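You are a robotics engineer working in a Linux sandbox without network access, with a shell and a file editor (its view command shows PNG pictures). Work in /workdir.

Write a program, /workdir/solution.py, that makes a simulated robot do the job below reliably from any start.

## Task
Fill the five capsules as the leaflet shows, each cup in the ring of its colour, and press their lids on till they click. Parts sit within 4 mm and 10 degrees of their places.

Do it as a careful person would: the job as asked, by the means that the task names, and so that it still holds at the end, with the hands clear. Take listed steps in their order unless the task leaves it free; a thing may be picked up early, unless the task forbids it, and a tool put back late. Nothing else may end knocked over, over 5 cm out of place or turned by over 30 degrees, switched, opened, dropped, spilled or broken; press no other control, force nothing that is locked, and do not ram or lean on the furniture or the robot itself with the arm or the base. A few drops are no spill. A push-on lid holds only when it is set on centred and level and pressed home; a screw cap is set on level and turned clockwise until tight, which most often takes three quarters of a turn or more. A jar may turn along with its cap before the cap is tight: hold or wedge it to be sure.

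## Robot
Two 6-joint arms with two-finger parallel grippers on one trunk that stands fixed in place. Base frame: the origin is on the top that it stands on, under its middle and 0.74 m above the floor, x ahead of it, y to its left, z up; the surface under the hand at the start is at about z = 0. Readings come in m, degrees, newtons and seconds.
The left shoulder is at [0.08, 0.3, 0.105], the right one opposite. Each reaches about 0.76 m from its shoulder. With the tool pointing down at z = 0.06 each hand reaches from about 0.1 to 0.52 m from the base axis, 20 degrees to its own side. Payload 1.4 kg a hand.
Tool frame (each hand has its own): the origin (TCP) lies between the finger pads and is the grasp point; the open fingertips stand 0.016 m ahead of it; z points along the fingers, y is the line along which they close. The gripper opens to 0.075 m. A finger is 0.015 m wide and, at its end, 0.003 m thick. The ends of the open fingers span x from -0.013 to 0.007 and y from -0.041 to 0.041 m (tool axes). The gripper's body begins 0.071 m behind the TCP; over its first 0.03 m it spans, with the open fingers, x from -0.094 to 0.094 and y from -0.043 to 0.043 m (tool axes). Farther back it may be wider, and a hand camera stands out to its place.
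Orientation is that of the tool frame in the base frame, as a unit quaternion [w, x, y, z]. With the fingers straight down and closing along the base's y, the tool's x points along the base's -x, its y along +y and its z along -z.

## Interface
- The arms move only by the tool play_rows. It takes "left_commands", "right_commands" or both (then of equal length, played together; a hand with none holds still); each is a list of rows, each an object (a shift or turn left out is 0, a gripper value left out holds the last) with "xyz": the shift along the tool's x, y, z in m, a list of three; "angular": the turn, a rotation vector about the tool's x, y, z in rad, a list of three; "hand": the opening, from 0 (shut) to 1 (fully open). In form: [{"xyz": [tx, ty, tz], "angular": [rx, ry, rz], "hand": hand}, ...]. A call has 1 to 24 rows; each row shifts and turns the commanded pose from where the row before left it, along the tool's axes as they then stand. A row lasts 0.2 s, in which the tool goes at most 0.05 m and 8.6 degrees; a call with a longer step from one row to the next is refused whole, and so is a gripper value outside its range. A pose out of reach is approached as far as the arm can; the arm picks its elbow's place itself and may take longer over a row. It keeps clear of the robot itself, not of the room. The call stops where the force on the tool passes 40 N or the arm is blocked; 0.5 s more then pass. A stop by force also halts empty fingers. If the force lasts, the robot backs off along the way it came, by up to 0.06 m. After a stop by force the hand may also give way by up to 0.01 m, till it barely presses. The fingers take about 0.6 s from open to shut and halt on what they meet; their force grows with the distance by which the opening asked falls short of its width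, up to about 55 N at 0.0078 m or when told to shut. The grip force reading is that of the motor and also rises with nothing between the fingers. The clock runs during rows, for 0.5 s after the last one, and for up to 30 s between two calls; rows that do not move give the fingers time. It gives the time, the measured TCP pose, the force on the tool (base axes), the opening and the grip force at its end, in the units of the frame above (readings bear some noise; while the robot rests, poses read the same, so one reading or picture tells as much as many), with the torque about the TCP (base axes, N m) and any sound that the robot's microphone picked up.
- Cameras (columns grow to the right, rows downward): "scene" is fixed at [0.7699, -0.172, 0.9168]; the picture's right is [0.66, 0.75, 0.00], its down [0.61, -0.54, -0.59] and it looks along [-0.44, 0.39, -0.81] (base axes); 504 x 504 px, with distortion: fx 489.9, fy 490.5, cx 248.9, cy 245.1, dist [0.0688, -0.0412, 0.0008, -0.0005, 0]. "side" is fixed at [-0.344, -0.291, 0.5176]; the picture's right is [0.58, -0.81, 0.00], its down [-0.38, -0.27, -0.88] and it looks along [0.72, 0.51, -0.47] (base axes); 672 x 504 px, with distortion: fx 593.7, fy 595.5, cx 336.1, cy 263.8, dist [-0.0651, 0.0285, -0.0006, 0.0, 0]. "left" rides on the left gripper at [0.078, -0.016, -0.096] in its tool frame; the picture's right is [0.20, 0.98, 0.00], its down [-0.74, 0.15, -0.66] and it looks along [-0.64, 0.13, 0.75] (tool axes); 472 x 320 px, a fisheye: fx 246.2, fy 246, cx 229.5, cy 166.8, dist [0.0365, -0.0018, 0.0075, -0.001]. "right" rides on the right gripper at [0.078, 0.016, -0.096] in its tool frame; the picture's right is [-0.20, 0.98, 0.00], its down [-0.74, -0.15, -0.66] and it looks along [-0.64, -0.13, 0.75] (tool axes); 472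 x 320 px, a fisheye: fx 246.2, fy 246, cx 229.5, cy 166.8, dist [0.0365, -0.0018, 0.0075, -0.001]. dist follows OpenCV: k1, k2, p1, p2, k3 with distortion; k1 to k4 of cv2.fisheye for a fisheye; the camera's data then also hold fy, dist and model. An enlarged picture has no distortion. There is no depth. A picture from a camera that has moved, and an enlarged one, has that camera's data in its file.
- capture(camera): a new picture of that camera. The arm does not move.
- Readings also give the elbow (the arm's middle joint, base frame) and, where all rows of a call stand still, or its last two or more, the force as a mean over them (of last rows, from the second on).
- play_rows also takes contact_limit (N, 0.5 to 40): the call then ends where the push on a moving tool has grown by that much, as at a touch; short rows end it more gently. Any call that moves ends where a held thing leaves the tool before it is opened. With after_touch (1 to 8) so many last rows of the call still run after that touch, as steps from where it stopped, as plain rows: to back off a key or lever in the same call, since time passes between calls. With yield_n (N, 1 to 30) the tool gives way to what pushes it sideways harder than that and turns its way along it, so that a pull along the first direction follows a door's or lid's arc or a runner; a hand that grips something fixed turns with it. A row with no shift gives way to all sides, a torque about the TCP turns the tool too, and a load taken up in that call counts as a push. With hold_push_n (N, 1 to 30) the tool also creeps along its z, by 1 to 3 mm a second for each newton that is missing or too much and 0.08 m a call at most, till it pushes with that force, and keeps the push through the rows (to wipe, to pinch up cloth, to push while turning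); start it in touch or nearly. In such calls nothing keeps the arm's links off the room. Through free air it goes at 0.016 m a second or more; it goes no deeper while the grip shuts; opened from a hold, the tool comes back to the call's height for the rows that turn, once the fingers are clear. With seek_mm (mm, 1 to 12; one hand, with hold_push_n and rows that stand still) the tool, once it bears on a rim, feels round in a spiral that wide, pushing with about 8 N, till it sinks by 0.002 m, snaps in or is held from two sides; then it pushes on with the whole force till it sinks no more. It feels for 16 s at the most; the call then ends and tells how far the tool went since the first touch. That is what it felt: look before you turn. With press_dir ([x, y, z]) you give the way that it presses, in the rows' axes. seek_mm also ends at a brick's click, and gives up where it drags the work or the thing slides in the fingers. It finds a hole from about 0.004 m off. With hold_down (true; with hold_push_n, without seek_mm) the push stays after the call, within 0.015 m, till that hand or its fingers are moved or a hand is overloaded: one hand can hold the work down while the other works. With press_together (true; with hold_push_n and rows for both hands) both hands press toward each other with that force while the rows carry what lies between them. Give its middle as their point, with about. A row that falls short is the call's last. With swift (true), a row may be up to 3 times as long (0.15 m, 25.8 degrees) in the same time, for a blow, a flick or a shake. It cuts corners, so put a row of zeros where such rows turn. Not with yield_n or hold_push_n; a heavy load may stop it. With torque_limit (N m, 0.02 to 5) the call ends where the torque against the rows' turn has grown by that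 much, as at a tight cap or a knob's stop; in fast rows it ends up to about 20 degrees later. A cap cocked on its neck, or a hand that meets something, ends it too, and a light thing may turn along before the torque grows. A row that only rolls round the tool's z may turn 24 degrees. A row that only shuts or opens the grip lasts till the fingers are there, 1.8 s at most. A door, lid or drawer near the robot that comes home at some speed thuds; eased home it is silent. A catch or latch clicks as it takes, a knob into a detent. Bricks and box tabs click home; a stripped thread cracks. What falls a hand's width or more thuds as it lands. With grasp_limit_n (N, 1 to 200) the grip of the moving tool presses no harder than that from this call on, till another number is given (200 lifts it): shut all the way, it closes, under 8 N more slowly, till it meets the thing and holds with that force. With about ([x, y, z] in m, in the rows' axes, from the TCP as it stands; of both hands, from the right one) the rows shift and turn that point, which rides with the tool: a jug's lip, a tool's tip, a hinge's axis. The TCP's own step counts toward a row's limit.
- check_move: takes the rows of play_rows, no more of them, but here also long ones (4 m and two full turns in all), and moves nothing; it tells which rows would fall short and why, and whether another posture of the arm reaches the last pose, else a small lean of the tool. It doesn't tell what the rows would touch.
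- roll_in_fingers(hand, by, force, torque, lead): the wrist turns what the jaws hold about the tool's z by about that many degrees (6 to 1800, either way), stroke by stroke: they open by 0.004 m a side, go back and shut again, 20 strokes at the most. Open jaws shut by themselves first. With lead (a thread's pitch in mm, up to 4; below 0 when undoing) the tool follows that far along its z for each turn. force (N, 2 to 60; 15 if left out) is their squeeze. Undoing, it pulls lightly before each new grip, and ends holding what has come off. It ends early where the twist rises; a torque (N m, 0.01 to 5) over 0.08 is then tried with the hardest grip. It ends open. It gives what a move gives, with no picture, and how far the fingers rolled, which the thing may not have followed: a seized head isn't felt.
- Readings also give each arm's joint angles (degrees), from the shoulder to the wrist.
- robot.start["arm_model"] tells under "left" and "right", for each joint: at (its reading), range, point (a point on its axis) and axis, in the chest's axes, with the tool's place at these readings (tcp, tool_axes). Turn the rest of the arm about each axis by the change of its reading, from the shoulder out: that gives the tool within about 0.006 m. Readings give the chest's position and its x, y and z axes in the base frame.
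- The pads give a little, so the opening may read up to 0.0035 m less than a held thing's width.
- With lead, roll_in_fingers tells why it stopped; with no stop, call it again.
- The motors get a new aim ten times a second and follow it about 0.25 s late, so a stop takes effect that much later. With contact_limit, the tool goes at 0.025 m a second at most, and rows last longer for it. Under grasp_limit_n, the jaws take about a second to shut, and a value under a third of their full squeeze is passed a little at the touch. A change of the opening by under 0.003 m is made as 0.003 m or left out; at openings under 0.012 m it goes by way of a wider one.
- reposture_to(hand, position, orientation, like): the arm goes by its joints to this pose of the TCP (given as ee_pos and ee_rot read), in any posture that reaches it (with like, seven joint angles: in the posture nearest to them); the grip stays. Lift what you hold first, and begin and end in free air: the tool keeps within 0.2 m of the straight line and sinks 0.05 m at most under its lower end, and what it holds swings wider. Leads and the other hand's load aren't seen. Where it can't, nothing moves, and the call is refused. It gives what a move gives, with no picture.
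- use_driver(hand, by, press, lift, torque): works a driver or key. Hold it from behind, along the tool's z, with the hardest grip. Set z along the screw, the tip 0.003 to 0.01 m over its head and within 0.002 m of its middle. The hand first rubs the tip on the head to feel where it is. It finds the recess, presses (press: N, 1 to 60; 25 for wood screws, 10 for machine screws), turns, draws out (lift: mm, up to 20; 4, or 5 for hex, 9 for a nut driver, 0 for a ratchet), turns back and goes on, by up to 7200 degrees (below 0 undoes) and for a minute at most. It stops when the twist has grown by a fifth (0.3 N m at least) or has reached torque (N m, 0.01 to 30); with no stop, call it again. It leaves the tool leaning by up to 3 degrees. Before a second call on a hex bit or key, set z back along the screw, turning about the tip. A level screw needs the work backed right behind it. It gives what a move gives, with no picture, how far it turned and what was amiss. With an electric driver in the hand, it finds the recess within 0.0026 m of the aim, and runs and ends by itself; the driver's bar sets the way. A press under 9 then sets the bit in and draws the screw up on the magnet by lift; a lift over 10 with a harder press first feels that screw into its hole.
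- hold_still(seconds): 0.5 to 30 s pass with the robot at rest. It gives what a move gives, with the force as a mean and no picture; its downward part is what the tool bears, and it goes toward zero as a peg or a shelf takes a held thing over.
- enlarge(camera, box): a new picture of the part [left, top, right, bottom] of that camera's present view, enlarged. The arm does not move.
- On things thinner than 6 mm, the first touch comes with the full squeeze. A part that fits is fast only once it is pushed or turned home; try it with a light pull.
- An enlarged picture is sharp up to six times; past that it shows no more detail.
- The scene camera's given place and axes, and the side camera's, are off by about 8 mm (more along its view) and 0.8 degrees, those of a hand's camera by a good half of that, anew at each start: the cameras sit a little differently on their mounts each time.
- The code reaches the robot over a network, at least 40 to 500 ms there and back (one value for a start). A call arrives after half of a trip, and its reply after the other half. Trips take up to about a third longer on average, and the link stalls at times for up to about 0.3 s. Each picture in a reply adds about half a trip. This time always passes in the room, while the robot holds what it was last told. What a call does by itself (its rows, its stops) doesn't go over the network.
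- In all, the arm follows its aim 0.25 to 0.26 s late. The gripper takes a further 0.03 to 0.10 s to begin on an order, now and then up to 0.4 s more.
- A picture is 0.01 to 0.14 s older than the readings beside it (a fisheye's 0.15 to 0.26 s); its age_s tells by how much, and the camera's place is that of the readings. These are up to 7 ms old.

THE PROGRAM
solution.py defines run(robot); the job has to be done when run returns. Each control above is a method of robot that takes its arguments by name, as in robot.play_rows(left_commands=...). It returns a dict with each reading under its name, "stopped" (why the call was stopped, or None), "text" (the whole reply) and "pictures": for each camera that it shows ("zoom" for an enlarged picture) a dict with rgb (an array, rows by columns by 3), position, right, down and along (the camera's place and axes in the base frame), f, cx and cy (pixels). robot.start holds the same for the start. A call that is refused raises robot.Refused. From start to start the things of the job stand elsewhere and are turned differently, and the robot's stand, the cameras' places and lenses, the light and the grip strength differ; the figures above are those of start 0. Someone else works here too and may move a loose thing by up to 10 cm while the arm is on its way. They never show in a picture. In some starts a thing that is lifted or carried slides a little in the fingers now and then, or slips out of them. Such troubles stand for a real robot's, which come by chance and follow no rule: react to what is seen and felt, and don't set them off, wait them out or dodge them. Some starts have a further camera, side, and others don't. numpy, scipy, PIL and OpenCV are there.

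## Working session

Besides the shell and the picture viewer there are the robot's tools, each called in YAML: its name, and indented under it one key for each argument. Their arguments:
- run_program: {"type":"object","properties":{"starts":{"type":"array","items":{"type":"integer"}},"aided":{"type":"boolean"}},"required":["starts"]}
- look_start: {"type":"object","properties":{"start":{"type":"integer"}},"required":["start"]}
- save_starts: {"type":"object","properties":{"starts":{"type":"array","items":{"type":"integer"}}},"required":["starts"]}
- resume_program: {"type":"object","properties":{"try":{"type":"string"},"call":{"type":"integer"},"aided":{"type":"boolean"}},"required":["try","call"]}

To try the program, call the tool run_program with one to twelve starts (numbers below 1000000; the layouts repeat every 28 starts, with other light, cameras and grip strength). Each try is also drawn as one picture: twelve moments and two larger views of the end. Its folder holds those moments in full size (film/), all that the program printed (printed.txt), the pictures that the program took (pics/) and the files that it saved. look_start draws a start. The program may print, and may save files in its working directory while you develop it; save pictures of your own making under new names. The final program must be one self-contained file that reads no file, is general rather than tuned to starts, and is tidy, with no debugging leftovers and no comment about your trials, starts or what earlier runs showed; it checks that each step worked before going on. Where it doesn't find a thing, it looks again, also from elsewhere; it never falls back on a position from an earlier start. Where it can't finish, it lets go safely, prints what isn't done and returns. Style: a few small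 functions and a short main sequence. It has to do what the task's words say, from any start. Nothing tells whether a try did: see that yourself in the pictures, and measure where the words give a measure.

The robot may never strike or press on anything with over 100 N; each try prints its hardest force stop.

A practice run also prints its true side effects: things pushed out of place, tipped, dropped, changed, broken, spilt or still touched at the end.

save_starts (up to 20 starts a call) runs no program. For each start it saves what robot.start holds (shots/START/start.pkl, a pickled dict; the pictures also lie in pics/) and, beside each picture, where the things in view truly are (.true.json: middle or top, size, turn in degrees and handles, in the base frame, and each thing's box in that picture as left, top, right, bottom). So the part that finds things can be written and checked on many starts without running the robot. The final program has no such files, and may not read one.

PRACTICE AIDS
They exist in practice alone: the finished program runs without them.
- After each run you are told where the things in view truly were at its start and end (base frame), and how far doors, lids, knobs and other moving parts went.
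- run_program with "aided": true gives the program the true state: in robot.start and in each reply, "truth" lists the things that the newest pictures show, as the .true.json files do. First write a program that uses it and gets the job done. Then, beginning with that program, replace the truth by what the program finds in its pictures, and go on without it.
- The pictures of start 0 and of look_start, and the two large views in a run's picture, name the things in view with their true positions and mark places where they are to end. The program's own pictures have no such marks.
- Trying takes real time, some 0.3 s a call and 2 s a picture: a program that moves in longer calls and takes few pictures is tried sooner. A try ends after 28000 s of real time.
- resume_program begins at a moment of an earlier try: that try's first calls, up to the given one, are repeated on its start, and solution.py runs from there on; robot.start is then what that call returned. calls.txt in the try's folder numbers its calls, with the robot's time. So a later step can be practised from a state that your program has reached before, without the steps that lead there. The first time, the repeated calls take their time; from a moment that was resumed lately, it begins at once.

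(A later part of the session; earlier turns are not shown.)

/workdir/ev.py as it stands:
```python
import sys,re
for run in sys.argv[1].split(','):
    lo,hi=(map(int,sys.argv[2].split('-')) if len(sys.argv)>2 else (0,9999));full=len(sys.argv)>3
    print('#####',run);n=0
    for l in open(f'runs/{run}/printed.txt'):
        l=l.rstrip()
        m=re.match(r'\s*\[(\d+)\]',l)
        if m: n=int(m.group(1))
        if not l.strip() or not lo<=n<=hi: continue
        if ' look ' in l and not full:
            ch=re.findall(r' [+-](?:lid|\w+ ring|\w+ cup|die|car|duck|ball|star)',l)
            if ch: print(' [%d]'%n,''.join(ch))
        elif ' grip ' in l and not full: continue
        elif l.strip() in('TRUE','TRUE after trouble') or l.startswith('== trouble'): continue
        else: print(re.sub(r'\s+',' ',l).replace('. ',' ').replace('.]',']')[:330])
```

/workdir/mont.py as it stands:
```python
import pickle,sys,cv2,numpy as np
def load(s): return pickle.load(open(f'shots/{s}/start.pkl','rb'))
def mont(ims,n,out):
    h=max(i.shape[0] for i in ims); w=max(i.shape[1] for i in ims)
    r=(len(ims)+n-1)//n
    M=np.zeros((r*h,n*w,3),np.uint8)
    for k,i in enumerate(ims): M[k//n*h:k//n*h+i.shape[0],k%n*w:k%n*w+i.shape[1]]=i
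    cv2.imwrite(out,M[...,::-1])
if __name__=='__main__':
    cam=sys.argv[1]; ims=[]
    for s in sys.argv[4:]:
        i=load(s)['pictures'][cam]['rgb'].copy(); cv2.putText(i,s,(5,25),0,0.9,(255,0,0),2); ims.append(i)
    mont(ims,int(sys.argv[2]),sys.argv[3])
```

View /workdir/v/a.png

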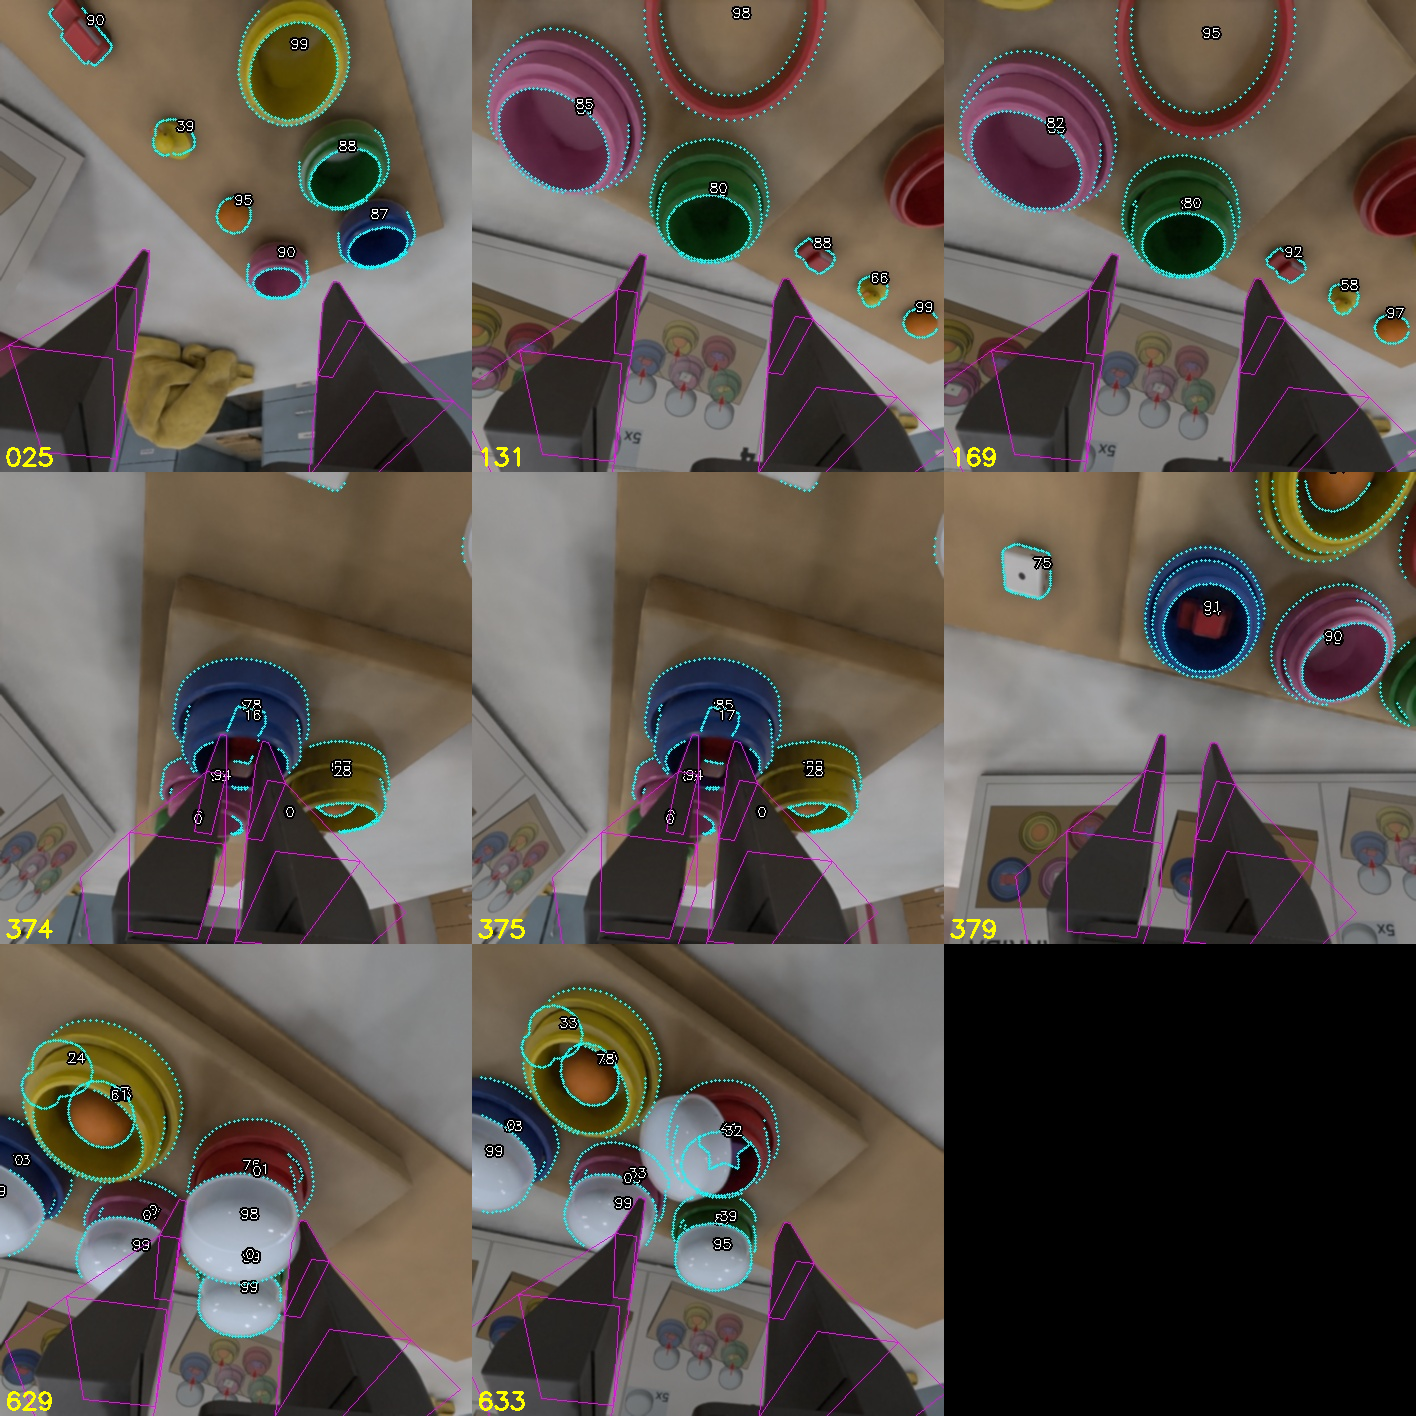

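```bash
cd /workdir && python ev.py 025_start3 0-620 | grep -v "^TROUBLE.*opening 0.0[67]" | cut -c1-250
```

```text
##### 025_start3
 [11]  +lid +lid +lid +star
 [13]  +lid +lid +die
 [15]  +pink ring +blue ring +yellow ring
 [17]  +green ring +red ring +car
 [23]  +green cup +yellow cup +duck
 [25]  +pink cup +blue cup +ball
MAP yaw -134.3 pink ring [-0 32]; blue ring [67.9 32.2]; green ring [-68 32.2]; yellow ring [ 34 -29.8]; red ring [-33.9 -29.9]; pink cup [-344.2 38.3]; blue cup [-344.1 -38 ]; green cup [-281.3 -38.1]; yellow cup [-218.8 -38 ]; red cup ?; lid [342.6
== survey: call 27, t=45
[0.28, 0.0, 0.0, 0.01, 0.09, 0.0]
 inspect pink cup [-1 0.8 -0.5 -0.1 -0.3 0 ] m0.77 s1.00
 TRUE pink cup [389 120 43] y-165 t0
== set_cup pink True: call 58, t=93
 inspect blue cup [-0 0.6 -0.2 -0.3 -0.6 -0 ] m0.76 s1.00
 TRUE blue cup [342 72 43] y-178 t0
== set_cup blue True: call 86, t=135
 inspect green cup [-1.2 0.4 -0.5 -0.3 0.5 -0 ] m0.75 s1.00
 TRUE green cup [438 168 43] y-157 t0
== set_cup green True: call 114, t=177
 [118]  +red cup
 inspect yellow cup [-0.7 1.1 -0.4 -0.3 -0.3 -0 ] m0.98 s1.00
 TRUE yellow cup [322 140 43] y-169 t0
== set_cup yellow True: call 141, t=215
 inspect red cup [-1.2 0.5 -0.3 1.5 3.4 0.1] m0.86 s1.00
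 TRUE green cup [437 168 43] y-157 t0; red cup [369 187 44] y-152 t5
== set_cup red True: call 168, t=251
 [186] TEXT ['stopped in row 8 (left hand): the held thing left the tool; the commanded pose is now the measured one']
put_toy yellow: stopped in row 8 (left hand): the held thing left the tool; the commanded pose is now the measured one
TROUBLE call 187 held ball tool [533.7 262.5 129.7] opening 0.0
 [191]  +ball
 TRUE after trouble bouncy ball [589 309 17] y-140 t0
 [230]  -pink cup -ball
put_toy yellow: the ball isn't where it was
TROUBLE call 230 held None tool [349.9 107.1 119 ] opening 0.0255
 [234]  -pink ring
 TRUE after trouble red cup [369 187 44] y-152 t4; yellow cup [350 122 103] y-166 t16; bouncy ball [349 123 104] y-170 t16
 [239]  +pink cup -blue cup
 [241]  -car
 [245]  +car +ball
 [249]  -ball
put_toy yellow: the ball isn't where it was
TROUBLE call 249 held None tool [592.1 298 133.2] opening 0.029
 TRUE after trouble yellow cup [604 309 94] y-131 t15; bouncy ball [602 309 94] y-135 t15
== put_toy yellow False: call 255, t=390
put_toy green: the fingers didn't get hold of the duck
TROUBLE call 296 held None tool [555.3 256.9 43.6] opening 0.0213
 TRUE after trouble capsule holder [368 142 24] y-135 t0; toy duck [577 263 18] y-147 t53; red cup [370 187 43] y-153 t0; yellow cup [544 255 89] y-111 t7; bouncy ball [539 253 90] y-116 t9; clear lid [186 14 19] y-135 t0
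put_toy green: the fingers didn't get hold of the duck
TROUBLE call 340 held None tool [549.2 252.4 51.4] opening 0.0175
 TRUE after trouble green cup [438 167 43] y-157 t0; toy duck [589 258 14] y-146 t107; toy die [284 3 15] y-135 t0; blue cup [342 71 43] y-178 t0; toy car [506 225 14] y-135 t0; yellow cup [529 199 21] y-14 t0; bouncy ball [524 195 21] y76 t31; clear
 [372]  -car
 [376] TEXT ['stopped in row 4 (left hand): the held thing left the tool; the commanded pose is now the measured one']
put_toy green: stopped in row 4 (left hand): the held thing left the tool; the commanded pose is now the measured one
TROUBLE call 377 held duck tool [575.2 252.4 96.9] opening 0.0003
 TRUE after trouble toy duck [611 248 7] y-98 t114; bouncy ball [524 195 21] y75 t31
== put_toy green False: call 383, t=607
 [385]  +car +duck
 [391]  +blue cup
put_toy blue: the fingers didn't get hold of the car
TROUBLE call 428 held None tool [506.3 213.4 33.7] opening 0.0203
 [432]  +ball
 TRUE after trouble pink cup [390 119 43] y-165 t0; blue cup [343 71 43] y-178 t0; toy car [509 224 14] y-126 t0; red cup [370 186 43] y-153 t0; star eraser [241 -42 14] y-135 t0; yellow cup [531 204 21] y-17 t0; bouncy ball [532 208 21] y41 t79; cle
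 [447]  -ball
 [456]  -duck
put_toy blue: the fingers didn't get hold of the car
TROUBLE call 466 held None tool [493.7 217.3 29.6] opening 0.0189
 [470]  +duck
 TRUE after trouble toy car [490 235 14] y-106 t0; yellow cup [517 224 21] y3 t0; bouncy ball [519 222 21] y61 t79
 [481]  -duck
put_toy blue: the fingers didn't get hold of the car
TROUBLE call 494 held None tool [493.9 212.8 33.1] opening 0.0185
 [498]  +ball
 TRUE after trouble toy car [474 240 14] y-90 t0; yellow cup [504 237 21] y12 t0; bouncy ball [503 243 20] y39 t114
== put_toy blue False: call 500, t=798
 [526]  -yellow cup -ball
 [539]  +yellow cup
 [545]  +duck
 inspect star [-0.8 1.1 -0 0 -0 0.9] m0.61 s0.93
 TRUE red cup [371 187 43] y-151 t0; star eraser [369 188 39] y-136 t0
== put_toy red True: call 546, t=876
 inspect die [ 0.1 2.2 0 -0 0 0.5] m0.68 s0.99
 TRUE toy die [389 122 40] y-134 t0
== put_toy pink True: call 575, t=918
 inspect lid [ 0.2 -0.2 0.5 -0.8 -0.8 -0 ] m0.97 s1.00
 [610] TEXT ['heard: snap']
 inspect lid [-0.1 -3.2 0.2 0.3 -0.3 0 ] m0.95 s1.00
 TRUE pink cup [389 119 43] y-165 t0; toy die [390 120 40] y-130 t0; clear lid [389 119 65] y-77 t0
== close_capsule pink True: call 616, t=983
```

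```bash
cd /workdir && python ev.py 025_start6 0-200 | cut -c1-250;python ev.py 025_start11 0-330 | cut -c1-250
```

```text
##### 025_start6
 [11]  +lid +lid +lid +star
 [13]  +lid +lid +die
 [15]  +pink ring +blue ring +yellow ring
 [17]  +green ring +red ring +car +duck
 [23]  +ball
 [25]  +pink cup
MAP yaw -129.3 pink ring [-0 32]; blue ring [68.1 32 ]; green ring [-67.7 32 ]; yellow ring [ 34.2 -30 ]; red ring [-33.5 -30.1]; pink cup [-341.3 37.6]; blue cup ?; green cup ?; yellow cup ?; red cup ?; lid [342.9 -38.7]; lid [280.9 -38.7]; lid [344
== survey: call 27, t=45
[0.24, 0.0, 0.0, 0.07, 0.05, 0.0]
 inspect pink cup [-1.2 -0.4 -0.6 0.1 -0 -0 ] m0.79 s1.00
 TRUE pink cup [389 118 43] y-169 t0
== set_cup pink True: call 62, t=99
 [66]  -duck
 [68]  +duck
set_cup blue: the blue cup can't be found
TROUBLE call 77 held None tool [583.5 369.8 132.2] opening 0.0562
set_cup blue: the blue cup can't be found
TROUBLE call 96 held None tool [155.3 -75.8 128.7] opening 0.0641
set_cup blue: the blue cup can't be found
TROUBLE call 115 held None tool [582.1 370 129 ] opening 0.0721
== set_cup blue False: call 121, t=192
set_cup green: the green cup can't be found
TROUBLE call 135 held None tool [157.6 -74.5 128.7] opening 0.075
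set_cup green: the green cup can't be found
TROUBLE call 154 held None tool [584.6 369.6 131.1] opening 0.075
set_cup green: the green cup can't be found
TROUBLE call 173 held None tool [157.3 -74.3 130.4] opening 0.075
== set_cup green False: call 179, t=270
set_cup yellow: the yellow cup can't be found
TROUBLE call 193 held None tool [586.4 369.7 133.3] opening 0.075
##### 025_start11
 [11]  +lid +lid +lid +star
 [13]  +lid +lid +die
 [15]  +pink ring +blue ring +yellow ring +car
 [17]  +green ring +red ring
 [23]  +green cup +yellow cup +duck
 [25]  +pink cup +blue cup +red cup +ball
MAP yaw -136.0 pink ring [ 0 32]; blue ring [67.9 32.1]; green ring [-68.1 32.1]; yellow ring [ 34 -29.9]; red ring [-33.9 -29.9]; pink cup [-345.8 38.5]; blue cup [-345.2 -38.3]; green cup [-282.1 -38.2]; yellow cup [-218.7 -38.2]; red cup [-156.3 -
== survey: call 27, t=42
[0.0, 0.0, 0.0, 0.08, 0.0, 0.0]
 inspect pink cup [ 0.4 1.2 -0.2 0.1 0.6 -0 ] m0.86 s1.00
 TRUE pink cup [391 120 43] y-168 t0
== set_cup pink True: call 50, t=76
 inspect blue cup [ 0.2 1.3 -0.2 -0.2 0.1 -0 ] m0.77 s1.00
 TRUE blue cup [343 72 43] y168 t0
== set_cup blue True: call 80, t=119
set_cup green: the green cup isn't where it was
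TROUBLE call 104 held None tool [438.8 158.7 98.9] opening 0.056
 [108]  +green cup
 TRUE after trouble green cup [438 168 43] y-167 t0
set_cup green: the green cup isn't where it was
TROUBLE call 130 held None tool [439.1 158.3 98.7] opening 0.0556
 [134]  +green cup
 TRUE after trouble capsule holder [368 142 24] y-135 t0; green cup [438 168 43] y-174 t0
set_cup green: the green cup isn't where it was
TROUBLE call 156 held None tool [438.4 157.7 99.5] opening 0.0564
 [160]  +green cup
 TRUE after trouble green cup [438 168 43] y-176 t0
== set_cup green False: call 162, t=217
 inspect yellow cup [-0.4 1.5 -0.5 -0.3 -0.5 -0 ] m0.99 s1.00
 TRUE yellow cup [322 140 43] y-166 t0
== set_cup yellow True: call 188, t=253
 inspect red cup [-0.8 0.6 0 1.9 1.8 0 ] m0.89 s1.00
 TRUE red cup [369 187 44] y-148 t5
== set_cup red True: call 216, t=290
 [245]  -pink cup -ball
put_toy yellow: the ball isn't where it was
TROUBLE call 245 held None tool [352.3 112.4 118.4] opening 0.0264
 [249]  -pink ring
 TRUE after trouble yellow cup [349 123 104] y-163 t17; bouncy ball [350 126 104] y-167 t17
 [254]  -blue cup
 [256]  -car
 [258]  -star
 [260]  +car
 [262]  +star
put_toy yellow: the ball can't be found
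TROUBLE call 265 held None tool [573.1 348.1 131.9] opening 0.0278
 TRUE after trouble yellow cup [573 360 101] y-126 t10; bouncy ball [572 362 101] y-131 t10
 [276]  -car
 [278]  +blue cup +car
 [280]  -blue cup
 [282]  -star
 [284]  +star
put_toy yellow: the ball can't be found
TROUBLE call 284 held None tool [158.8 -69.6 129 ] opening 0.0282
 TRUE after trouble yellow cup [161 -65 103] y154 t7; bouncy ball [163 -63 103] y149 t7
== put_toy yellow False: call 290, t=406
 [305] TEXT ['stopped in row 2 (left hand): the held thing left the tool; the commanded pose is now the measured one']
put_toy green: the fingers didn't get hold of the duck
TROUBLE call 305 held None tool [548 253.2 37.7] opening 0.0
 TRUE after trouble toy duck [549 269 17] y-131 t0; red cup [369 187 44] y-148 t4; yellow cup [163 -67 24] y154 t19; bouncy ball [169 -72 23] y84 t84; clear lid [141 -28 19] y-136 t0
```

```bash
cd /workdir && python ev.py 025_start11 217-245 full | cut -c1-200; python ev.py 025_start3 168-230 full | cut -c1-200
```

```text
##### 025_start11
 [217] grip 35.0 -> 34.6 mm, 0.0 N
 [220] look 0.1s miss [ 2.2 0.8 -3.4 0.1 0.4 0.1] jump [-1.8 -0.4 -0.4 -0.1 0 0 ]
 [222] look 0.1s miss [ 0.1 0.1 -1.1 -0.2 0.8 -0.4] jump [ 0.7 -0.1 0.1 0.2 -0.6 0.7]
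 [225] look 0.1s miss [ 0.7 -0.4 -2.1 1 -0.3 0.1] jump [-0.9 0.3 0.6 -0.9 0.5 -0.6]
 [229] look 0.1s miss [-0.2 -0.6 0.7 0.5 -0.9 1.1] jump [-0.2 -0 -0.2 0.3 0.6 0.1]
 [230] grip 0.0 -> 22.6 mm, 9.4 N
 [231] look 0.1s miss [ 0.3 1.5 0.4 0.1 -0.8 0.1] jump [ 0.5 -0.2 -0.7 0.1 0.8 -0.1]
 [234] look 0.3s miss [ 2.1 0.3 -1.1 0.3 1 -0.4] jump [-2.2 -0.5 -0.2 -0.2 -0.7 0.1] hold [ 3.5 0.3 22.7 -1.2 0.4] m0.84 car?0.33 duck?0.29
 [237] look 0.3s miss [-0.4 -0.1 0.8 -0.2 -0.3 1 ] jump [ 0.9 -0 -0.4 -0.1 0.1 -0 ] hold [ 3.3 0.3 22.5 0 -0.2] m0.84 car?0.30
 [239] look 0.3s miss [-2.5 1 1.6 -0.2 -0.3 -0 ] jump [ 0.7 -0.5 0 0 -0.1 -0 ] hold [ 3.4 0.5 22.5 0.1 -0.2] m0.78 car?0.36
 [241] look 0.3s miss [-0.6 0.2 0.2 -0.3 -0.7 -0.1] jump [-0.4 -0 0.2 0.1 0.2 -0.1] hold [ 3.4 0.4 22.5 0.5 -0.3] m0.86
 [242] grip 26.6 -> 26.4 mm, 0.0 N
 [245] look 0.3s miss [ 1 1.2 0 0.2 1 -0.5] jump [-1.6 -0.7 0.9 -0.1 -0.9 0.3] -pink cup -ball pink ring?0.00 yellow cup?0.33
put_toy yellow: the ball isn't where it was
TROUBLE call 245 held None tool [352.3 112.4 118.4] opening 0.0264
##### 025_start3
 [169] grip 35.0 -> 35.3 mm, 0.1 N
 [172] look 0.1s miss [-0.4 -2.1 -4.6 -0.1 0.4 0.3] jump [-0.6 3.2 -0 -0 0.1 0.1]
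 [176] look 0.1s miss [-0.5 -1.1 -2.3 -1 -0.7 -0.9] jump [0.2 1.5 0.6 1.2 0.7 0.3]
 [182] look 0.1s miss [-1.1 -0.1 1.8 -0.9 -0.8 0.2] jump [ 0.3 -0 1.2 0.8 0.8 -0.1]
 [183] grip 0.0 -> 22.7 mm, 13.6 N
 [184] look 0.1s miss [ 0.5 0.4 0.7 -0.4 -1.2 0.4] jump [-0.1 -0.3 -1 0.5 1.3 -0.4]
 [186] TEXT ['stopped in row 8 (left hand): the held thing left the tool; the commanded pose is now the measured one']
put_toy yellow: stopped in row 8 (left hand): the held thing left the tool; the commanded pose is now the measured one
TROUBLE call 187 held ball tool [533.7 262.5 129.7] opening 0.0
 [188] grip 8.0 -> 8.0 mm, 0.1 N
 [191] look 0.1s miss [-1.2 2.3 0.8 0.6 -0.2 -0.3] jump [ 1.5 -2.6 0.3 -0.5 0.2 0.3] +ball
 TRUE after trouble bouncy ball [589 309 17] y-140 t0
 [193] grip 35.0 -> 35.0 mm, 0.0 N
 [196] look 0.1s miss [-1.5 -2.7 -1.1 -0.2 -1 -0 ] jump [ 1.4 2.3 0.2 0.3 1.4 -0.1]
 [198] look 0.1s miss [ 2.5 -0.7 0.8 0.9 1.1 -0.5] jump [-2.3 1 -0.3 -0.8 -1.4 0.6]
 [200] look 0.1s miss [ 2.2 -0.7 0.5 0.6 1.2 -0.1] jump [-0.3 -0.2 -0 -0 0.2 0.3]
 [206] look 0.1s miss [ 0.5 3.1 -2 -0.5 -0.9 1.2] jump [-0 -2.8 0.6 0.3 0.9 -0.5]
 [208] look 0.1s miss [-0.1 0.4 0.1 -1.9 -1.4 -0.6] jump [-0.1 0.3 -0.2 0.8 0.6 0.2]
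 [209] grip 0.0 -> 22.7 mm, 10.0 N
 [210] look 0.1s miss [ 0.3 0.3 -0.2 -0.7 -0.3 -0.2] jump [-0 -0.5 0.1 0.8 0.5 0.3]
 [213] look 0.3s miss [ 3 0.1 -2.1 0.3 0.7 0.1] jump [-1.1 -0.4 -0.4 -0.2 -0.4 -0.1] hold [ 2.9 -0.4 24.2 -0.7 0.2] m0.95
 [219] look 0.3s miss [-0.8 -1.3 2.2 -0.1 -0.2 0.2] jump [ 1 1.4 -0.2 -0.1 -0.1 0.5] hold [ 2.9 -0.5 24.1 0.1 -0.1] m0.97
 [224] look 0.3s miss [-0.1 -0.2 -0.7 0.7 0.2 0.8] jump [-0.1 0.2 0.2 -0 -0.1 -0.1] hold [ 2.9 -0.6 24.2 -0.3 0.6] m0.97
 [226] look 0.3s miss [ 1.3 0.8 3.2 -0.4 -0.2 0.5] jump [-0.8 -2 -0.2 0.1 -0 -0.4] hold [ 2.9 -0.6 24.2 0.2 -0.4] m0.75
 [227] grip 26.7 -> 25.5 mm, 0.0 N
 [230] look 0.3s miss [-2.4 -1.1 -0.6 0.2 0.6 -0.7] jump [ 0.8 0.9 0.7 -0.1 -0.2 0.7] -pink cup -ball pink ring?0.11 yellow cup?0.28
put_toy yellow: the ball isn't where it was
TROUBLE call 230 held None tool [349.9 107.1 119 ] opening 0.0255
```

```bash
cd /workdir && cat > sh2.py <<'E'
import sys,cv2
from mont import mont
ims=[]
for a in sys.argv[1:]:
    run,ns=a.split(':')
    for n in ns.split(','):
        I=cv2.imread(f'runs/{run}/L{int(n):03d}.jpg')[...,::-1].copy();cv2.putText(I,run.split('start')[1]+':'+n,(5,465),0,0.7,(255,255,0),2);ims.append(I)
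mont(ims,min(len(ims),3 if len(ims)<=9 else 4),'v/a.png')
E
python sh2.py 025_start11:239,241,245 025_start3:224,226,230 025_start6:21,23,25
```

```text
(no output)
```

View /workdir/v/a.png

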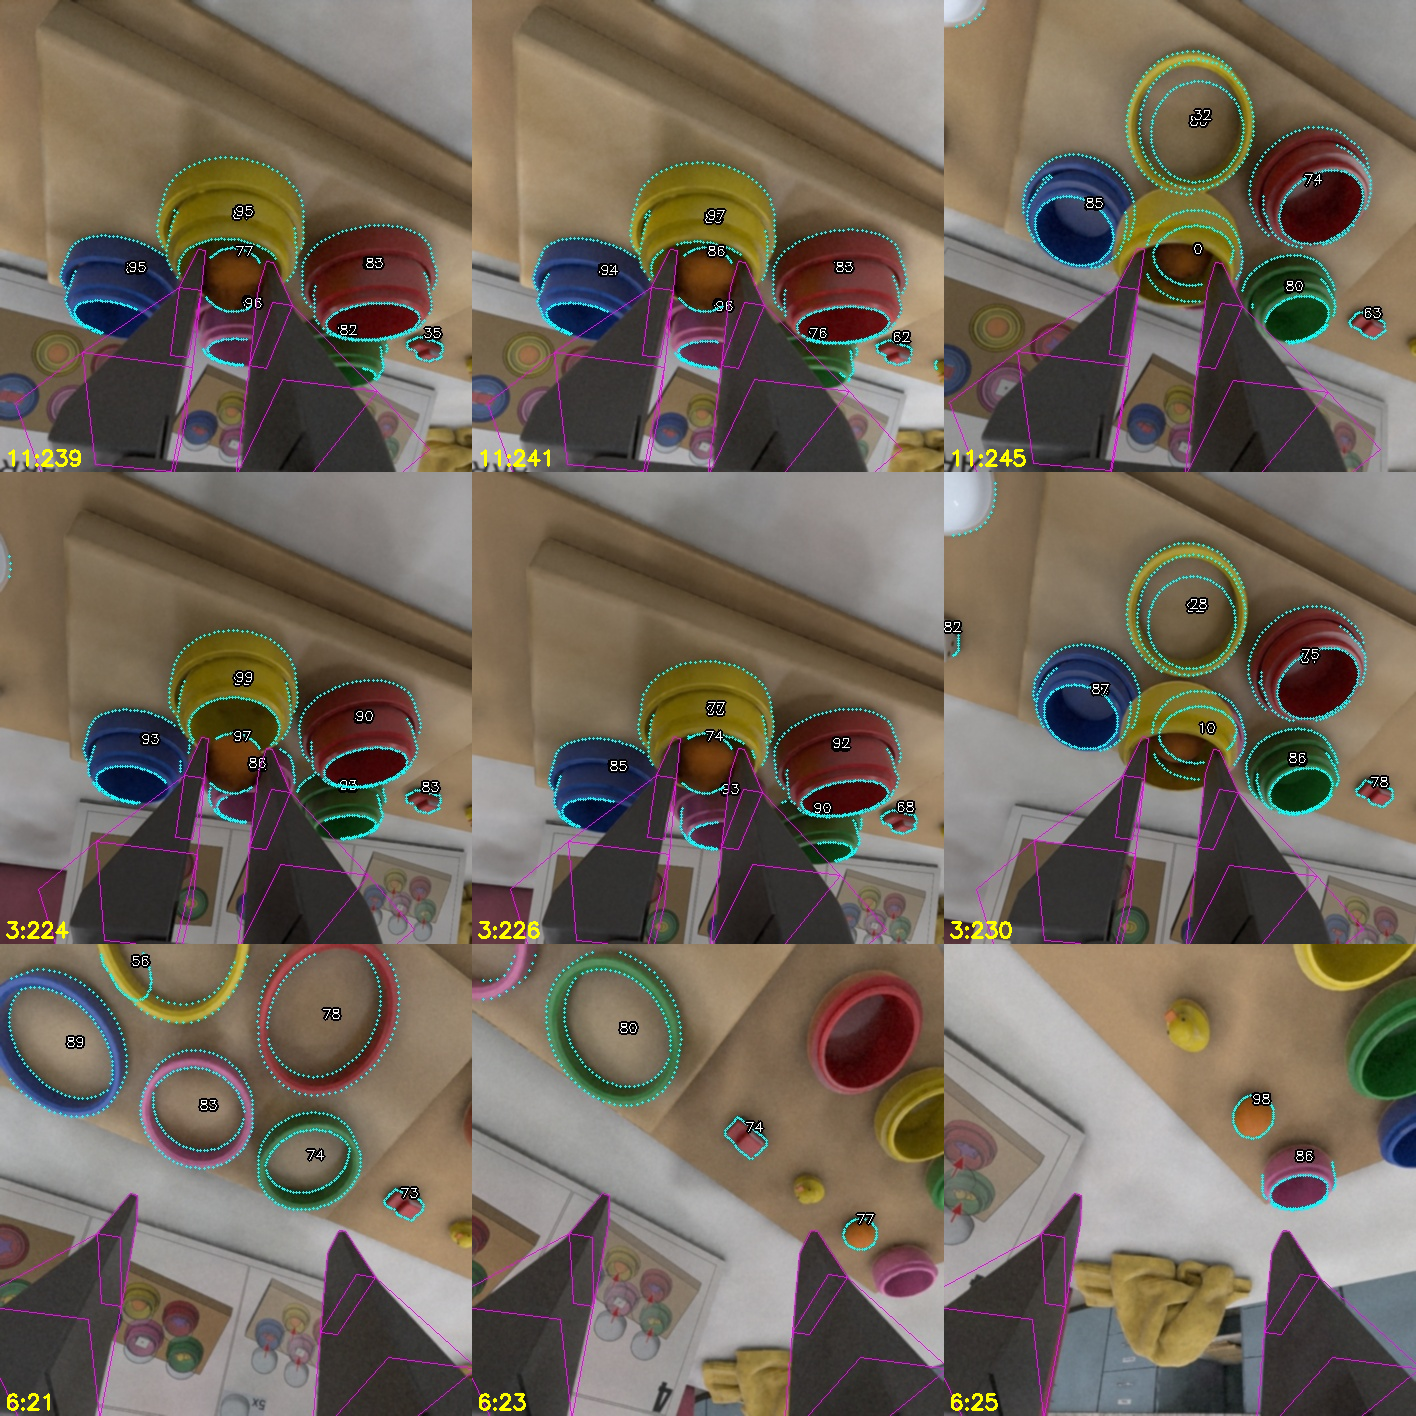

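```bash
cd /workdir && python ev.py 025_start8 28-760 | grep -v "^TROUBLE.*opening 0.0[67]" | grep -v "^==.*True" | cut -c1-230
```

```text
##### 025_start8
 inspect pink cup [-0.6 1.2 -0.3 0.1 0.2 0 ] m0.83 s1.00
 TRUE pink cup [390 120 43] y171 t0
set_cup blue: the blue cup isn't where it was
TROUBLE call 97 held None tool [326.6 52.3 97.4] opening 0.056
 [101]  +blue cup
 TRUE after trouble blue cup [341 70 43] y176 t0
set_cup blue: the blue cup isn't where it was
TROUBLE call 127 held None tool [329.7 51.6 96.9] opening 0.0565
 [131]  +blue cup
 TRUE after trouble blue cup [342 72 43] y176 t0
 inspect blue cup [ 0.4 1 -0.1 -0.7 -0.3 -0 ] m0.79 s1.00
 TRUE blue cup [343 72 43] y169 t0
set_cup green: the green cup isn't where it was
TROUBLE call 187 held None tool [424.1 145.1 97.3] opening 0.0557
 [191]  +green cup
 TRUE after trouble green cup [437 167 43] y-169 t0
set_cup green: the green cup isn't where it was
TROUBLE call 222 held None tool [423.8 145.5 96.2] opening 0.0563
 [226]  +green cup
 TRUE after trouble green cup [437 168 43] y-163 t0
set_cup green: the green cup isn't where it was
TROUBLE call 251 held None tool [424.3 145.6 98.4] opening 0.0563
 TRUE after trouble green cup [437 167 43] y-162 t0; blue cup [342 72 43] y169 t0
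== set_cup green False: call 257, t=416
 [261]  +red cup
 [272]  +green cup
 inspect yellow cup [-1 0.2 -0.4 -0.3 -0.2 0 ] m0.99 s1.00
 TRUE yellow cup [321 139 43] y-170 t0
 inspect red cup [-0.7 1.4 -0.2 2.5 2.5 0 ] m0.88 s1.00
 TRUE red cup [370 188 44] y-153 t5
 inspect ball [ 2.7 2.4 0 -0 0 -2.4] m0.86 s1.00
the ball is 3.7 mm and 2 degrees off
 TRUE bouncy ball [324 141 42] y-160 t0
 inspect duck [ 3.1 -3.5 0 -0 -0 -15.8] m0.85 s1.00
the duck is 4.7 mm and 16 degrees off
 TRUE toy duck [439 164 42] y19 t0; red cup [370 188 44] y-153 t4
 [394]  -duck
 [414]  -car
put_toy blue: the car isn't where it was
TROUBLE call 414 held None tool [356.2 22.2 121.1] opening 0.0183
 TRUE after trouble toy car [341 70 39] y-134 t0
put_toy blue: the car can't be found
TROUBLE call 433 held None tool [584.4 349.8 128.8] opening 0.0261
put_toy blue: the car can't be found
TROUBLE call 452 held None tool [135.2 -98 128.8] opening 0.0342
== put_toy blue False: call 458, t=758
 inspect star [ 2.2 -1.8 -0 -0 -0 2.7] m0.58 s1.00
 TRUE red cup [370 188 43] y-152 t0; star eraser [372 186 39] y-133 t0
 [516]  -die
 inspect die [ 5.5 3.5 0 -0 -0 8.1] m0.70 s1.00
the die is 6.5 mm and 8 degrees off
 TRUE pink cup [390 120 43] y172 t0; toy die [395 124 40] y-126 t0
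 inspect lid [ 0.4 -4 0.6 0.3 -1.3 0 ] m0.95 s1.00
close_capsule pink: the lid is 4.1 mm and 1 degrees off the pink cup
TROUBLE call 542 held None tool [377.9 100.5 112.7] opening 0.0563
 TRUE after trouble pink cup [390 119 43] y172 t0; clear lid [390 119 66] y-70 t0
close_capsule pink: the lid isn't where it was
TROUBLE call 575 held None tool [377.6 102.3 112.2] opening 0.0563
 TRUE after trouble pink cup [390 119 43] y171 t0; toy die [395 124 40] y-127 t0; clear lid [387 143 55] y-59 t52
 [582]  +lid
close_capsule pink: the fingers didn't get hold of the lid
TROUBLE call 593 held None tool [368.3 121.3 75.9] opening 0.0354
 TRUE after trouble toy car [342 70 39] y-134 t0; clear lid [388 143 55] y-61 t53
== close_capsule pink False: call 599, t=994
 [636]  -lid
close_capsule green: the lid isn't where it was
TROUBLE call 636 held None tool [425.1 149.7 115 ] opening 0.056
 TRUE after trouble toy duck [440 164 42] y19 t0; toy die [395 123 40] y-127 t0; clear lid [428 307 19] y-147 t0
close_capsule green: the lid can't be found
close_capsule green: the lid can't be found
== close_capsule green False: call 680, t=1132
 [695]  +car
 inspect lid [ 1.7 -4.6 0.8 0.8 -0.9 0 ] m0.97 s1.00
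close_capsule blue: the lid is 4.9 mm and 1 degrees off the blue cup
TROUBLE call 714 held None tool [330.4 53.5 113.9] opening 0.0568
 TRUE after trouble blue cup [342 70 43] y165 t0; toy car [338 73 39] y-134 t0; clear lid [342 71 66] y-93 t0
 inspect lid [ 2.9 1 0.4 -0.3 -0.8 -0 ] m0.97 s1.00
close_capsule blue: the lid is 3.1 mm and 1 degrees off the blue cup
TROUBLE call 740 held None tool [328.7 49.2 111.8] opening 0.0557
 TRUE after trouble blue cup [342 69 43] y163 t0; toy car [338 71 39] y-135 t0; clear lid [342 70 66] y-89 t0
 [760]  +duck
```

```bash
cd /workdir && python ev.py 025_start5 0-420 | grep -v "^TROUBLE.*opening 0.0[67]" | grep -v "^==.*True" | cut -c1-230;  python ev.py 025_start16 0-900 | grep -v "^TROUBLE.*opening 0.0[67]" | grep -v "^==.*True" | grep -v "^ \[[0-9]*\]  [+-]" | cut -c1-200
```

```text
##### 025_start5
 [11]  +lid +lid +lid +lid +star
 [13]  +blue ring +lid +die
 [15]  +pink ring +yellow ring +car
 [17]  +green ring +red ring
 [23]  +green cup +yellow cup +duck
 [25]  +pink cup +blue cup +red cup +ball
MAP yaw -135.8 pink ring [-0 32]; blue ring [67.8 31.9]; green ring [-68.2 31.9]; yellow ring [ 34.1 -30.1]; red ring [-33.9 -30.2]; pink cup [-347.7 39.8]; blue cup [-348.1 -37.5]; green cup [-284.5 -38.3]; yellow cup [-220.3 -38
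== survey: call 27, t=46
[0.11, 0.0, 0.0, 0.06, 0.07, 0.13]
 inspect pink cup [-0.6 1.3 -0.6 0.1 0.6 -0 ] m0.84 s1.00
 TRUE pink cup [390 120 43] y-163 t0
 inspect blue cup [-0 1.3 -0.3 -0.2 -0 -0 ] m0.75 s1.00
 TRUE blue cup [342 72 43] y166 t0
set_cup green: the green cup isn't where it was
TROUBLE call 121 held None tool [438 168.9 98.4] opening 0.056
 TRUE after trouble green cup [438 168 43] y-167 t0
set_cup green: the green cup can't be found
set_cup green: the green cup can't be found
== set_cup green False: call 165, t=253
 inspect yellow cup [-0.4 0.8 -0.5 -0.3 -0.4 0 ] m0.99 s1.00
 TRUE yellow cup [322 140 43] y-160 t0
 [217]  +green cup
set_cup red: the red cup isn't where it was
TROUBLE call 217 held None tool [367.1 188.7 103 ] opening 0.0557
 TRUE after trouble red cup [367 188 46] y-154 t17
set_cup red: the red cup can't be found
set_cup red: the red cup can't be found
== set_cup red False: call 262, t=395
 [311]  -pink cup -ball
put_toy yellow: the ball isn't where it was
TROUBLE call 311 held None tool [352.5 122.4 117.1] opening 0.0234
 [315]  -pink ring +red cup
 TRUE after trouble yellow cup [348 123 102] y-160 t21; bouncy ball [353 121 100] y-167 t21
 [320]  -blue cup
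 [322]  -car +ball
 [326]  +car -ball
put_toy yellow: the ball isn't where it was
TROUBLE call 326 held None tool [497.3 220.2 131.7] opening 0.0282
 TRUE after trouble yellow cup [494 218 102] y-141 t7; bouncy ball [498 219 101] y-147 t7
 [333]  -car +ball
 [337]  +car -ball
put_toy yellow: the ball isn't where it was
TROUBLE call 337 held None tool [487 220.2 128 ] opening 0.0285
 TRUE after trouble yellow cup [482 220 98] y-142 t6; bouncy ball [486 220 98] y-147 t6
== put_toy yellow False: call 343, t=530
 [347]  +ball
 [367]  -ball
 [387]  -car -duck +ball
put_toy green: the duck isn't where it was
TROUBLE call 387 held None tool [477.6 155.3 119.6] opening 0.0141
 TRUE after trouble green cup [438 168 43] y-169 t0; toy duck [441 169 42] y-56 t0; toy car [509 227 14] y-136 t0; red cup [367 188 46] y-153 t17; yellow cup [479 222 25] y-138 t22; bouncy ball [472 221 23] y-95 t72
 [396]  +pink cup +blue cup
put_toy green: the duck can't be found
TROUBLE call 406 held None tool [166.9 -57.9 129.1] opening 0.0221
##### 025_start16
MAP yaw -140.3 pink ring [-0 32]; blue ring [68.2 32.1]; green ring [-68.1 32.1]; yellow ring [ 34.7 -29.9]; red ring [-33.5 -29.9]; pink cup [-349.8 39.1]; blue cup [-349.2 -38.8]; green cup [-284.7 
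== survey: call 27, t=43
[0.13, 0.0, 0.0, 0.04, 0.05, 0.0]
 inspect pink cup [-0.1 1 -0.4 0.2 0.4 -0 ] m0.74 s1.00
 TRUE pink cup [390 120 43] y-170 t0
 inspect blue cup [-0.5 -0.6 -0.4 0.2 -0.5 -0 ] m0.76 s1.00
 TRUE blue cup [341 70 43] y176 t0
set_cup green: the green cup isn't where it was
TROUBLE call 110 held None tool [460.6 140.7 102.3] opening 0.056
 TRUE after trouble green cup [436 167 44] y-165 t4
set_cup green: the green cup isn't where it was
TROUBLE call 138 held None tool [463.1 141.3 101.8] opening 0.056
 TRUE after trouble green cup [437 167 43] y-165 t0
set_cup green: the green cup isn't where it was
TROUBLE call 165 held None tool [464.2 140 99.6] opening 0.0557
 TRUE after trouble green cup [437 167 43] y-161 t0
== set_cup green False: call 171, t=235
set_cup yellow: the yellow cup can't be found
set_cup yellow: the yellow cup can't be found
set_cup yellow: the yellow cup can't be found
== set_cup yellow False: call 229, t=310
 inspect red cup [-0.9 -0.5 -0.5 -0.6 -0.4 -0 ] m0.88 s1.00
 TRUE red cup [369 186 43] y-153 t0
put_toy yellow: the yellow cup isn't where it was
TROUBLE call 296 held None tool [575.5 287.7 97.4] opening 0.0235
 TRUE after trouble red cup [369 186 43] y-154 t0; yellow cup [535 325 100] y-142 t0; bouncy ball [532 330 100] y-134 t1
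put_toy yellow: the yellow cup can't be found
TROUBLE call 315 held None tool [166.8 -62.5 128.5] opening 0.0275
 TRUE after trouble yellow cup [160 -60 102] y147 t12; bouncy ball [164 -55 103] y155 t12
put_toy yellow: the yellow cup can't be found
TROUBLE call 334 held None tool [569 349.8 131.3] opening 0.0287
 TRUE after trouble yellow cup [528 383 99] y-134 t1; bouncy ball [524 388 99] y-126 t1
== put_toy yellow False: call 340, t=470
put_toy green: the duck can't be reached
TROUBLE call 341 held None tool [568.2 349.1 129.3] opening 0.0232
 TRUE after trouble yellow cup [528 383 21] y-134 t0; bouncy ball [524 388 20] y-126 t0
put_toy green: the duck can't be reached
TROUBLE call 347 held None tool [570.3 347.3 136.5] opening 0.022
put_toy green: the duck can't be reached
TROUBLE call 353 held None tool [568.3 341.6 129 ] opening 0.0229
== put_toy green False: call 359, t=488
put_toy blue: the car can't be reached
TROUBLE call 360 held None tool [566.8 340.2 130.8] opening 0.0249
put_toy blue: the car can't be reached
TROUBLE call 366 held None tool [565.5 337.8 130 ] opening 0.0261
put_toy blue: the car can't be reached
TROUBLE call 372 held None tool [564.9 335.6 131.5] opening 0.0264
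== put_toy blue False: call 378, t=505
 inspect star [ 1 1 0 0 -0 -1] m0.63 s1.00
 TRUE red cup [370 188 43] y-156 t0; star eraser [371 187 39] y-140 t0
 inspect die [ 1.4 -0.6 0 0 0 0.5] m0.70 s1.00
 TRUE toy die [391 120 40] y-176 t0
 inspect lid [-0.1 -3.5 1.5 -0.6 -2.1 0.1] m0.96 s1.00
close_capsule pink: the lid is 3.5 mm and 2 degrees off the pink cup
TROUBLE call 482 held None tool [414.3 99.4 111.9] opening 0.0563
 TRUE after trouble toy die [392 120 40] y-176 t0; clear lid [390 120 66] y-66 t0
 inspect lid [ 0.5 -3.4 1.2 -0.5 -1.6 0 ] m0.96 s1.00
close_capsule pink: the lid is 3.4 mm and 2 degrees off the pink cup
TROUBLE call 518 held None tool [412.8 98.6 110.2] opening 0.0563
 TRUE after trouble toy die [392 119 40] y-176 t0; clear lid [390 120 66] y-67 t0
 inspect lid [ 0.1 0.2 0.9 -1.3 -1.7 0 ] m0.95 s1.00
 [553] TEXT ['heard: snap']
 inspect lid [ 3 2.8 0.9 -1.4 -0.6 -0.1] m0.94 s1.00
 TRUE pink cup [389 119 43] y-170 t0; toy die [391 119 40] y-176 t0; clear lid [389 119 65] y-67 t0
 inspect lid [ 2.5 2.1 1.4 -1.7 -2 -0 ] m0.96 s1.00
close_capsule green: the lid is 3.3 mm and 3 degrees off the green cup
TROUBLE call 591 held None tool [468.2 140.6 113.9] opening 0.056
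 TRUE after trouble clear lid [437 167 66] y-77 t0
 inspect lid [-0.1 -0.9 0.8 -0.5 -2.2 -0 ] m0.96 s1.00
 [625] TEXT ['heard: snap']
 inspect lid [ 0.2 -2.3 0.7 0.1 -1.6 0 ] m0.95 s1.00
 TRUE green cup [437 167 43] y-160 t0; clear lid [437 167 65] y-70 t0
 inspect lid [ 3.2 1.4 0.3 0.5 0.1 -0 ] m0.97 s1.00
close_capsule blue: the lid is 3.5 mm and 0 degrees off the blue cup
TROUBLE call 663 held None tool [363.4 50.2 109.9] opening 0.0557
 TRUE after trouble capsule holder [367 141 24] y-135 t0; blue cup [342 71 43] y175 t0; clear lid [342 71 66] y-81 t0
 inspect lid [ 3.4 2 0.3 -0.3 0.3 -0 ] m0.99 s1.00
close_capsule blue: the lid is 4.0 mm and 0 degrees off the blue cup
TROUBLE call 692 held None tool [358.8 55.5 109.4] opening 0.056
 TRUE after trouble clear lid [342 71 66] y-78 t0
 inspect lid [ 0.4 -2 -0.1 1.1 -2.7 -0 ] m0.99 s1.00
close_capsule blue: the lid isn't where it was
TROUBLE call 739 held None tool [354.2 55.1 123.1] opening 0.056
 TRUE after trouble clear lid [277 102 41] y-121 t180
== close_capsule blue False: call 745, t=1004
 inspect lid [-0.4 -3 0.6 -1.3 -3.1 0 ] m0.95 s1.00
close_capsule red: the lid is 3.0 mm and 3 degrees off the red cup
TROUBLE call 768 held None tool [405 167.4 108.8] opening 0.0563
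 TRUE after trouble red cup [370 187 43] y-154 t0; star eraser [371 187 39] y-139 t0; clear lid [370 187 66] y-59 t0
 inspect lid [ 0.3 0.3 0.6 -1.8 -3 -0 ] m0.96 s1.00
 [804] TEXT ['heard: snap']
 inspect lid [ 3.1 2.3 0.7 -2.1 -2 -0 ] m0.94 s1.00
 TRUE red cup [370 186 43] y-154 t0; star eraser [371 186 39] y-139 t0; clear lid [370 186 65] y-50 t0
 inspect lid [-0 0.3 0 0.8 0.2 0 ] m0.99 s1.00
 [850] TEXT ['heard: snap']
 inspect lid [-0.1 0.2 -0 0.2 0 -0 ] m1.00 s1.00
 TRUE yellow cup [528 383 21] y-132 t0; bouncy ball [523 388 20] y-123 t0; clear lid [528 383 43] y-71 t0; clear lid [282 107 41] y-107 t180
```

```bash
cd /workdir && python ev.py 025_start8 556-575 full | cut -c1-190; python ev.py 025_start8 618-636 full | cut -c1-190; python ev.py 025_start16 712-739 full | cut -c1-190; python sh2.py 025_start8:571,575,632,636 025_start16:735,739
```

```text
##### 025_start8
 [556] grip 0.0 -> 47.3 mm, 9.5 N
 [557] look 0.7s miss [ 0.7 -0.6 0.3 0.1 0 -0.1] jump [ 0.1 0.1 -0.1 -0 0 0 ]
 [560] look 0.4s miss [ 0.4 -0.9 -2 0 0.3 -0.4] jump [ 0.2 0.7 0.9 0.2 -0.1 0.1] hold [ 3.2 -0.2 21.1 -0.5 0 ] m0.94
 [564] look 0.6s miss [ 0.3 1.7 0.8 0.2 0.4 -0.1] jump [-0.6 -1.2 -0.6 0.1 -0.1 -0.1] hold [ 3.2 -0.3 21 -0.4 0.2] m1.00
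 [566] look 0.7s miss [ 0.4 1.2 0.5 0 0.5 -0.1] jump [-0.1 -0.3 -0.2 -0.1 0.1 -0.1] hold [ 3.2 -0.3 20.9 -0.4 -0 ] m1.00
 [568] look 0.7s miss [ 0.1 0.4 0.5 -0.5 0.8 0.1] jump [-0.1 -0.4 0.1 0.1 -0.1 -0 ] hold [ 3.3 -0.4 20.8 -0.6 -0.6] m1.00
 [571] look 0.6s miss [ 0.6 -0.1 0.6 -1.2 0.5 0.4] jump [ 0.1 0.3 -0.1 0.1 0 0.1] hold [ 3.4 -0.4 20.8 -0.3 -1.3] m1.00
 [573] grip 56.0 -> 56.3 mm, 0.1 N
 [575] look 0.4s miss [-1 -1.1 0.6 -0.4 -0.3 -0.2] jump [0.8 0.7 0.3 0.4 0.1 0.2] lid?0.05
close_capsule pink: the lid isn't where it was
TROUBLE call 575 held None tool [377.6 102.3 112.2] opening 0.0563
##### 025_start8
 [618] look 0.1s miss [ 1 -1.6 -0.2 0.1 -0 0.1] jump [0 0 0 0 0 0] lid?0.32
 [621] look 0.3s miss [-0.6 -2.4 0.8 -0.3 -0.6 -0.1] jump [0.2 2 0.1 0.1 0.5 0.2] hold [ 2.8 0.4 22 0.2 -0.1] m0.80 lid?0.31
 [625] look 0.3s miss [ 0.8 2.1 -0.9 0.3 -0.5 0.9] jump [-0.6 -2 -0.6 -0.3 0.5 -0.7] hold [ 2.9 -0.1 21.7 -0.7 0.6] m1.00 lid?0.27
 [630] look 0.3s miss [-0.4 0.5 0.5 -0.2 0.9 0.6] jump [ 0.1 -0.2 0.3 -0.3 0.2 -0.5] hold [ 3 -0.1 21.5 -1.1 -0.2] m1.00 lid?0.30
 [632] look 0.3s miss [ 0.2 -0 0.6 -0.8 1.1 -0 ] jump [ 0.2 0.5 -0.3 0.1 -0.2 0.1] hold [ 3.1 -0.1 21.4 -1.2 -0.8] m1.00 lid?0.30
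 [634] grip 56.0 -> 56.0 mm, 0.4 N
 [636] look 0.3s miss [ 0.5 -0.5 -1.3 -0 -0.3 -0.6] jump [0.2 0.5 0.8 0.1 0.2 0.6] -lid lid?0.32
close_capsule green: the lid isn't where it was
TROUBLE call 636 held None tool [425.1 149.7 115 ] opening 0.056
##### 025_start16
 [713] look 0.3s miss [-0.2 -0.2 -3.8 0.6 0.7 0.4] jump [-1.4 -1.4 0 -0.2 -0.1 -0.4] hold [ 1.8 -0.2 20.9 -1.3 0.9] m0.98 blue cup?0.37
 [715] look 0.2s miss [-1 -1 -1.4 0.9 -0 -0.1] jump [ 0.5 1.6 0.9 -0.6 0.2 -0 ] hold [ 1.8 -0.1 21 -0.2 0.5] m1.00
 [718] look 0.2s miss [-0.2 -0.8 -0.6 0.3 -0.5 -0.7] jump [0.7 0.3 0.2 0.1 0 0.3] hold [ 1.7 -0.1 21 0.1 0.3] m0.98
 [720] grip 56.0 -> 56.0 mm, 0.0 N
 [722] look 0.3s miss [-0.4 -0.3 2.2 0.1 -0.3 0 ] jump [ 0.5 0 0.3 -0.2 0 0.1]
 inspect lid [ 0.4 -2 -0.1 1.1 -2.7 -0 ] m0.99 s1.00
 [723] grip 0.0 -> 0.0 mm, 5.1 N
 [726] look 0.3s miss [-0.1 0.8 0.5 -0 -0.4 0.6] jump [ 0.3 -0.4 -0.1 -0.1 0.3 0.2]
 [738] grip 56.0 -> 56.0 mm, 0.1 N
 [739] look 0.3s miss [-1.8 1 1 -0.1 0.1 -0.4] jump [ 1.4 -0.4 -0.8 0.2 0.1 0.5] -lid blue cup?0.28
close_capsule blue: the lid isn't where it was
TROUBLE call 739 held None tool [354.2 55.1 123.1] opening 0.056[ WARN:0@0.016] global loadsave.cpp:275 findDecoder imread_('runs/025_start16/L735.jpg'): can't open/read file: check file path/integrity
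Traceback (most recent call last):
  File "/workdir/sh2.py", line 7, in <module>
    I=cv2.imread(f'runs/{run}/L{int(n):03d}.jpg')[...,::-1].copy();cv2.putText(I,run.split('start')[1]+':'+n,(5,465),0,0.7,(255,255,0),2);ims.append(I)
      ~~~~~~~~~~~~~~~~~~~~~~~~~~~~~~~~~~~~~~~~~~~^^^^^^^^^^
TypeError: 'NoneType' object is not subscriptable
```

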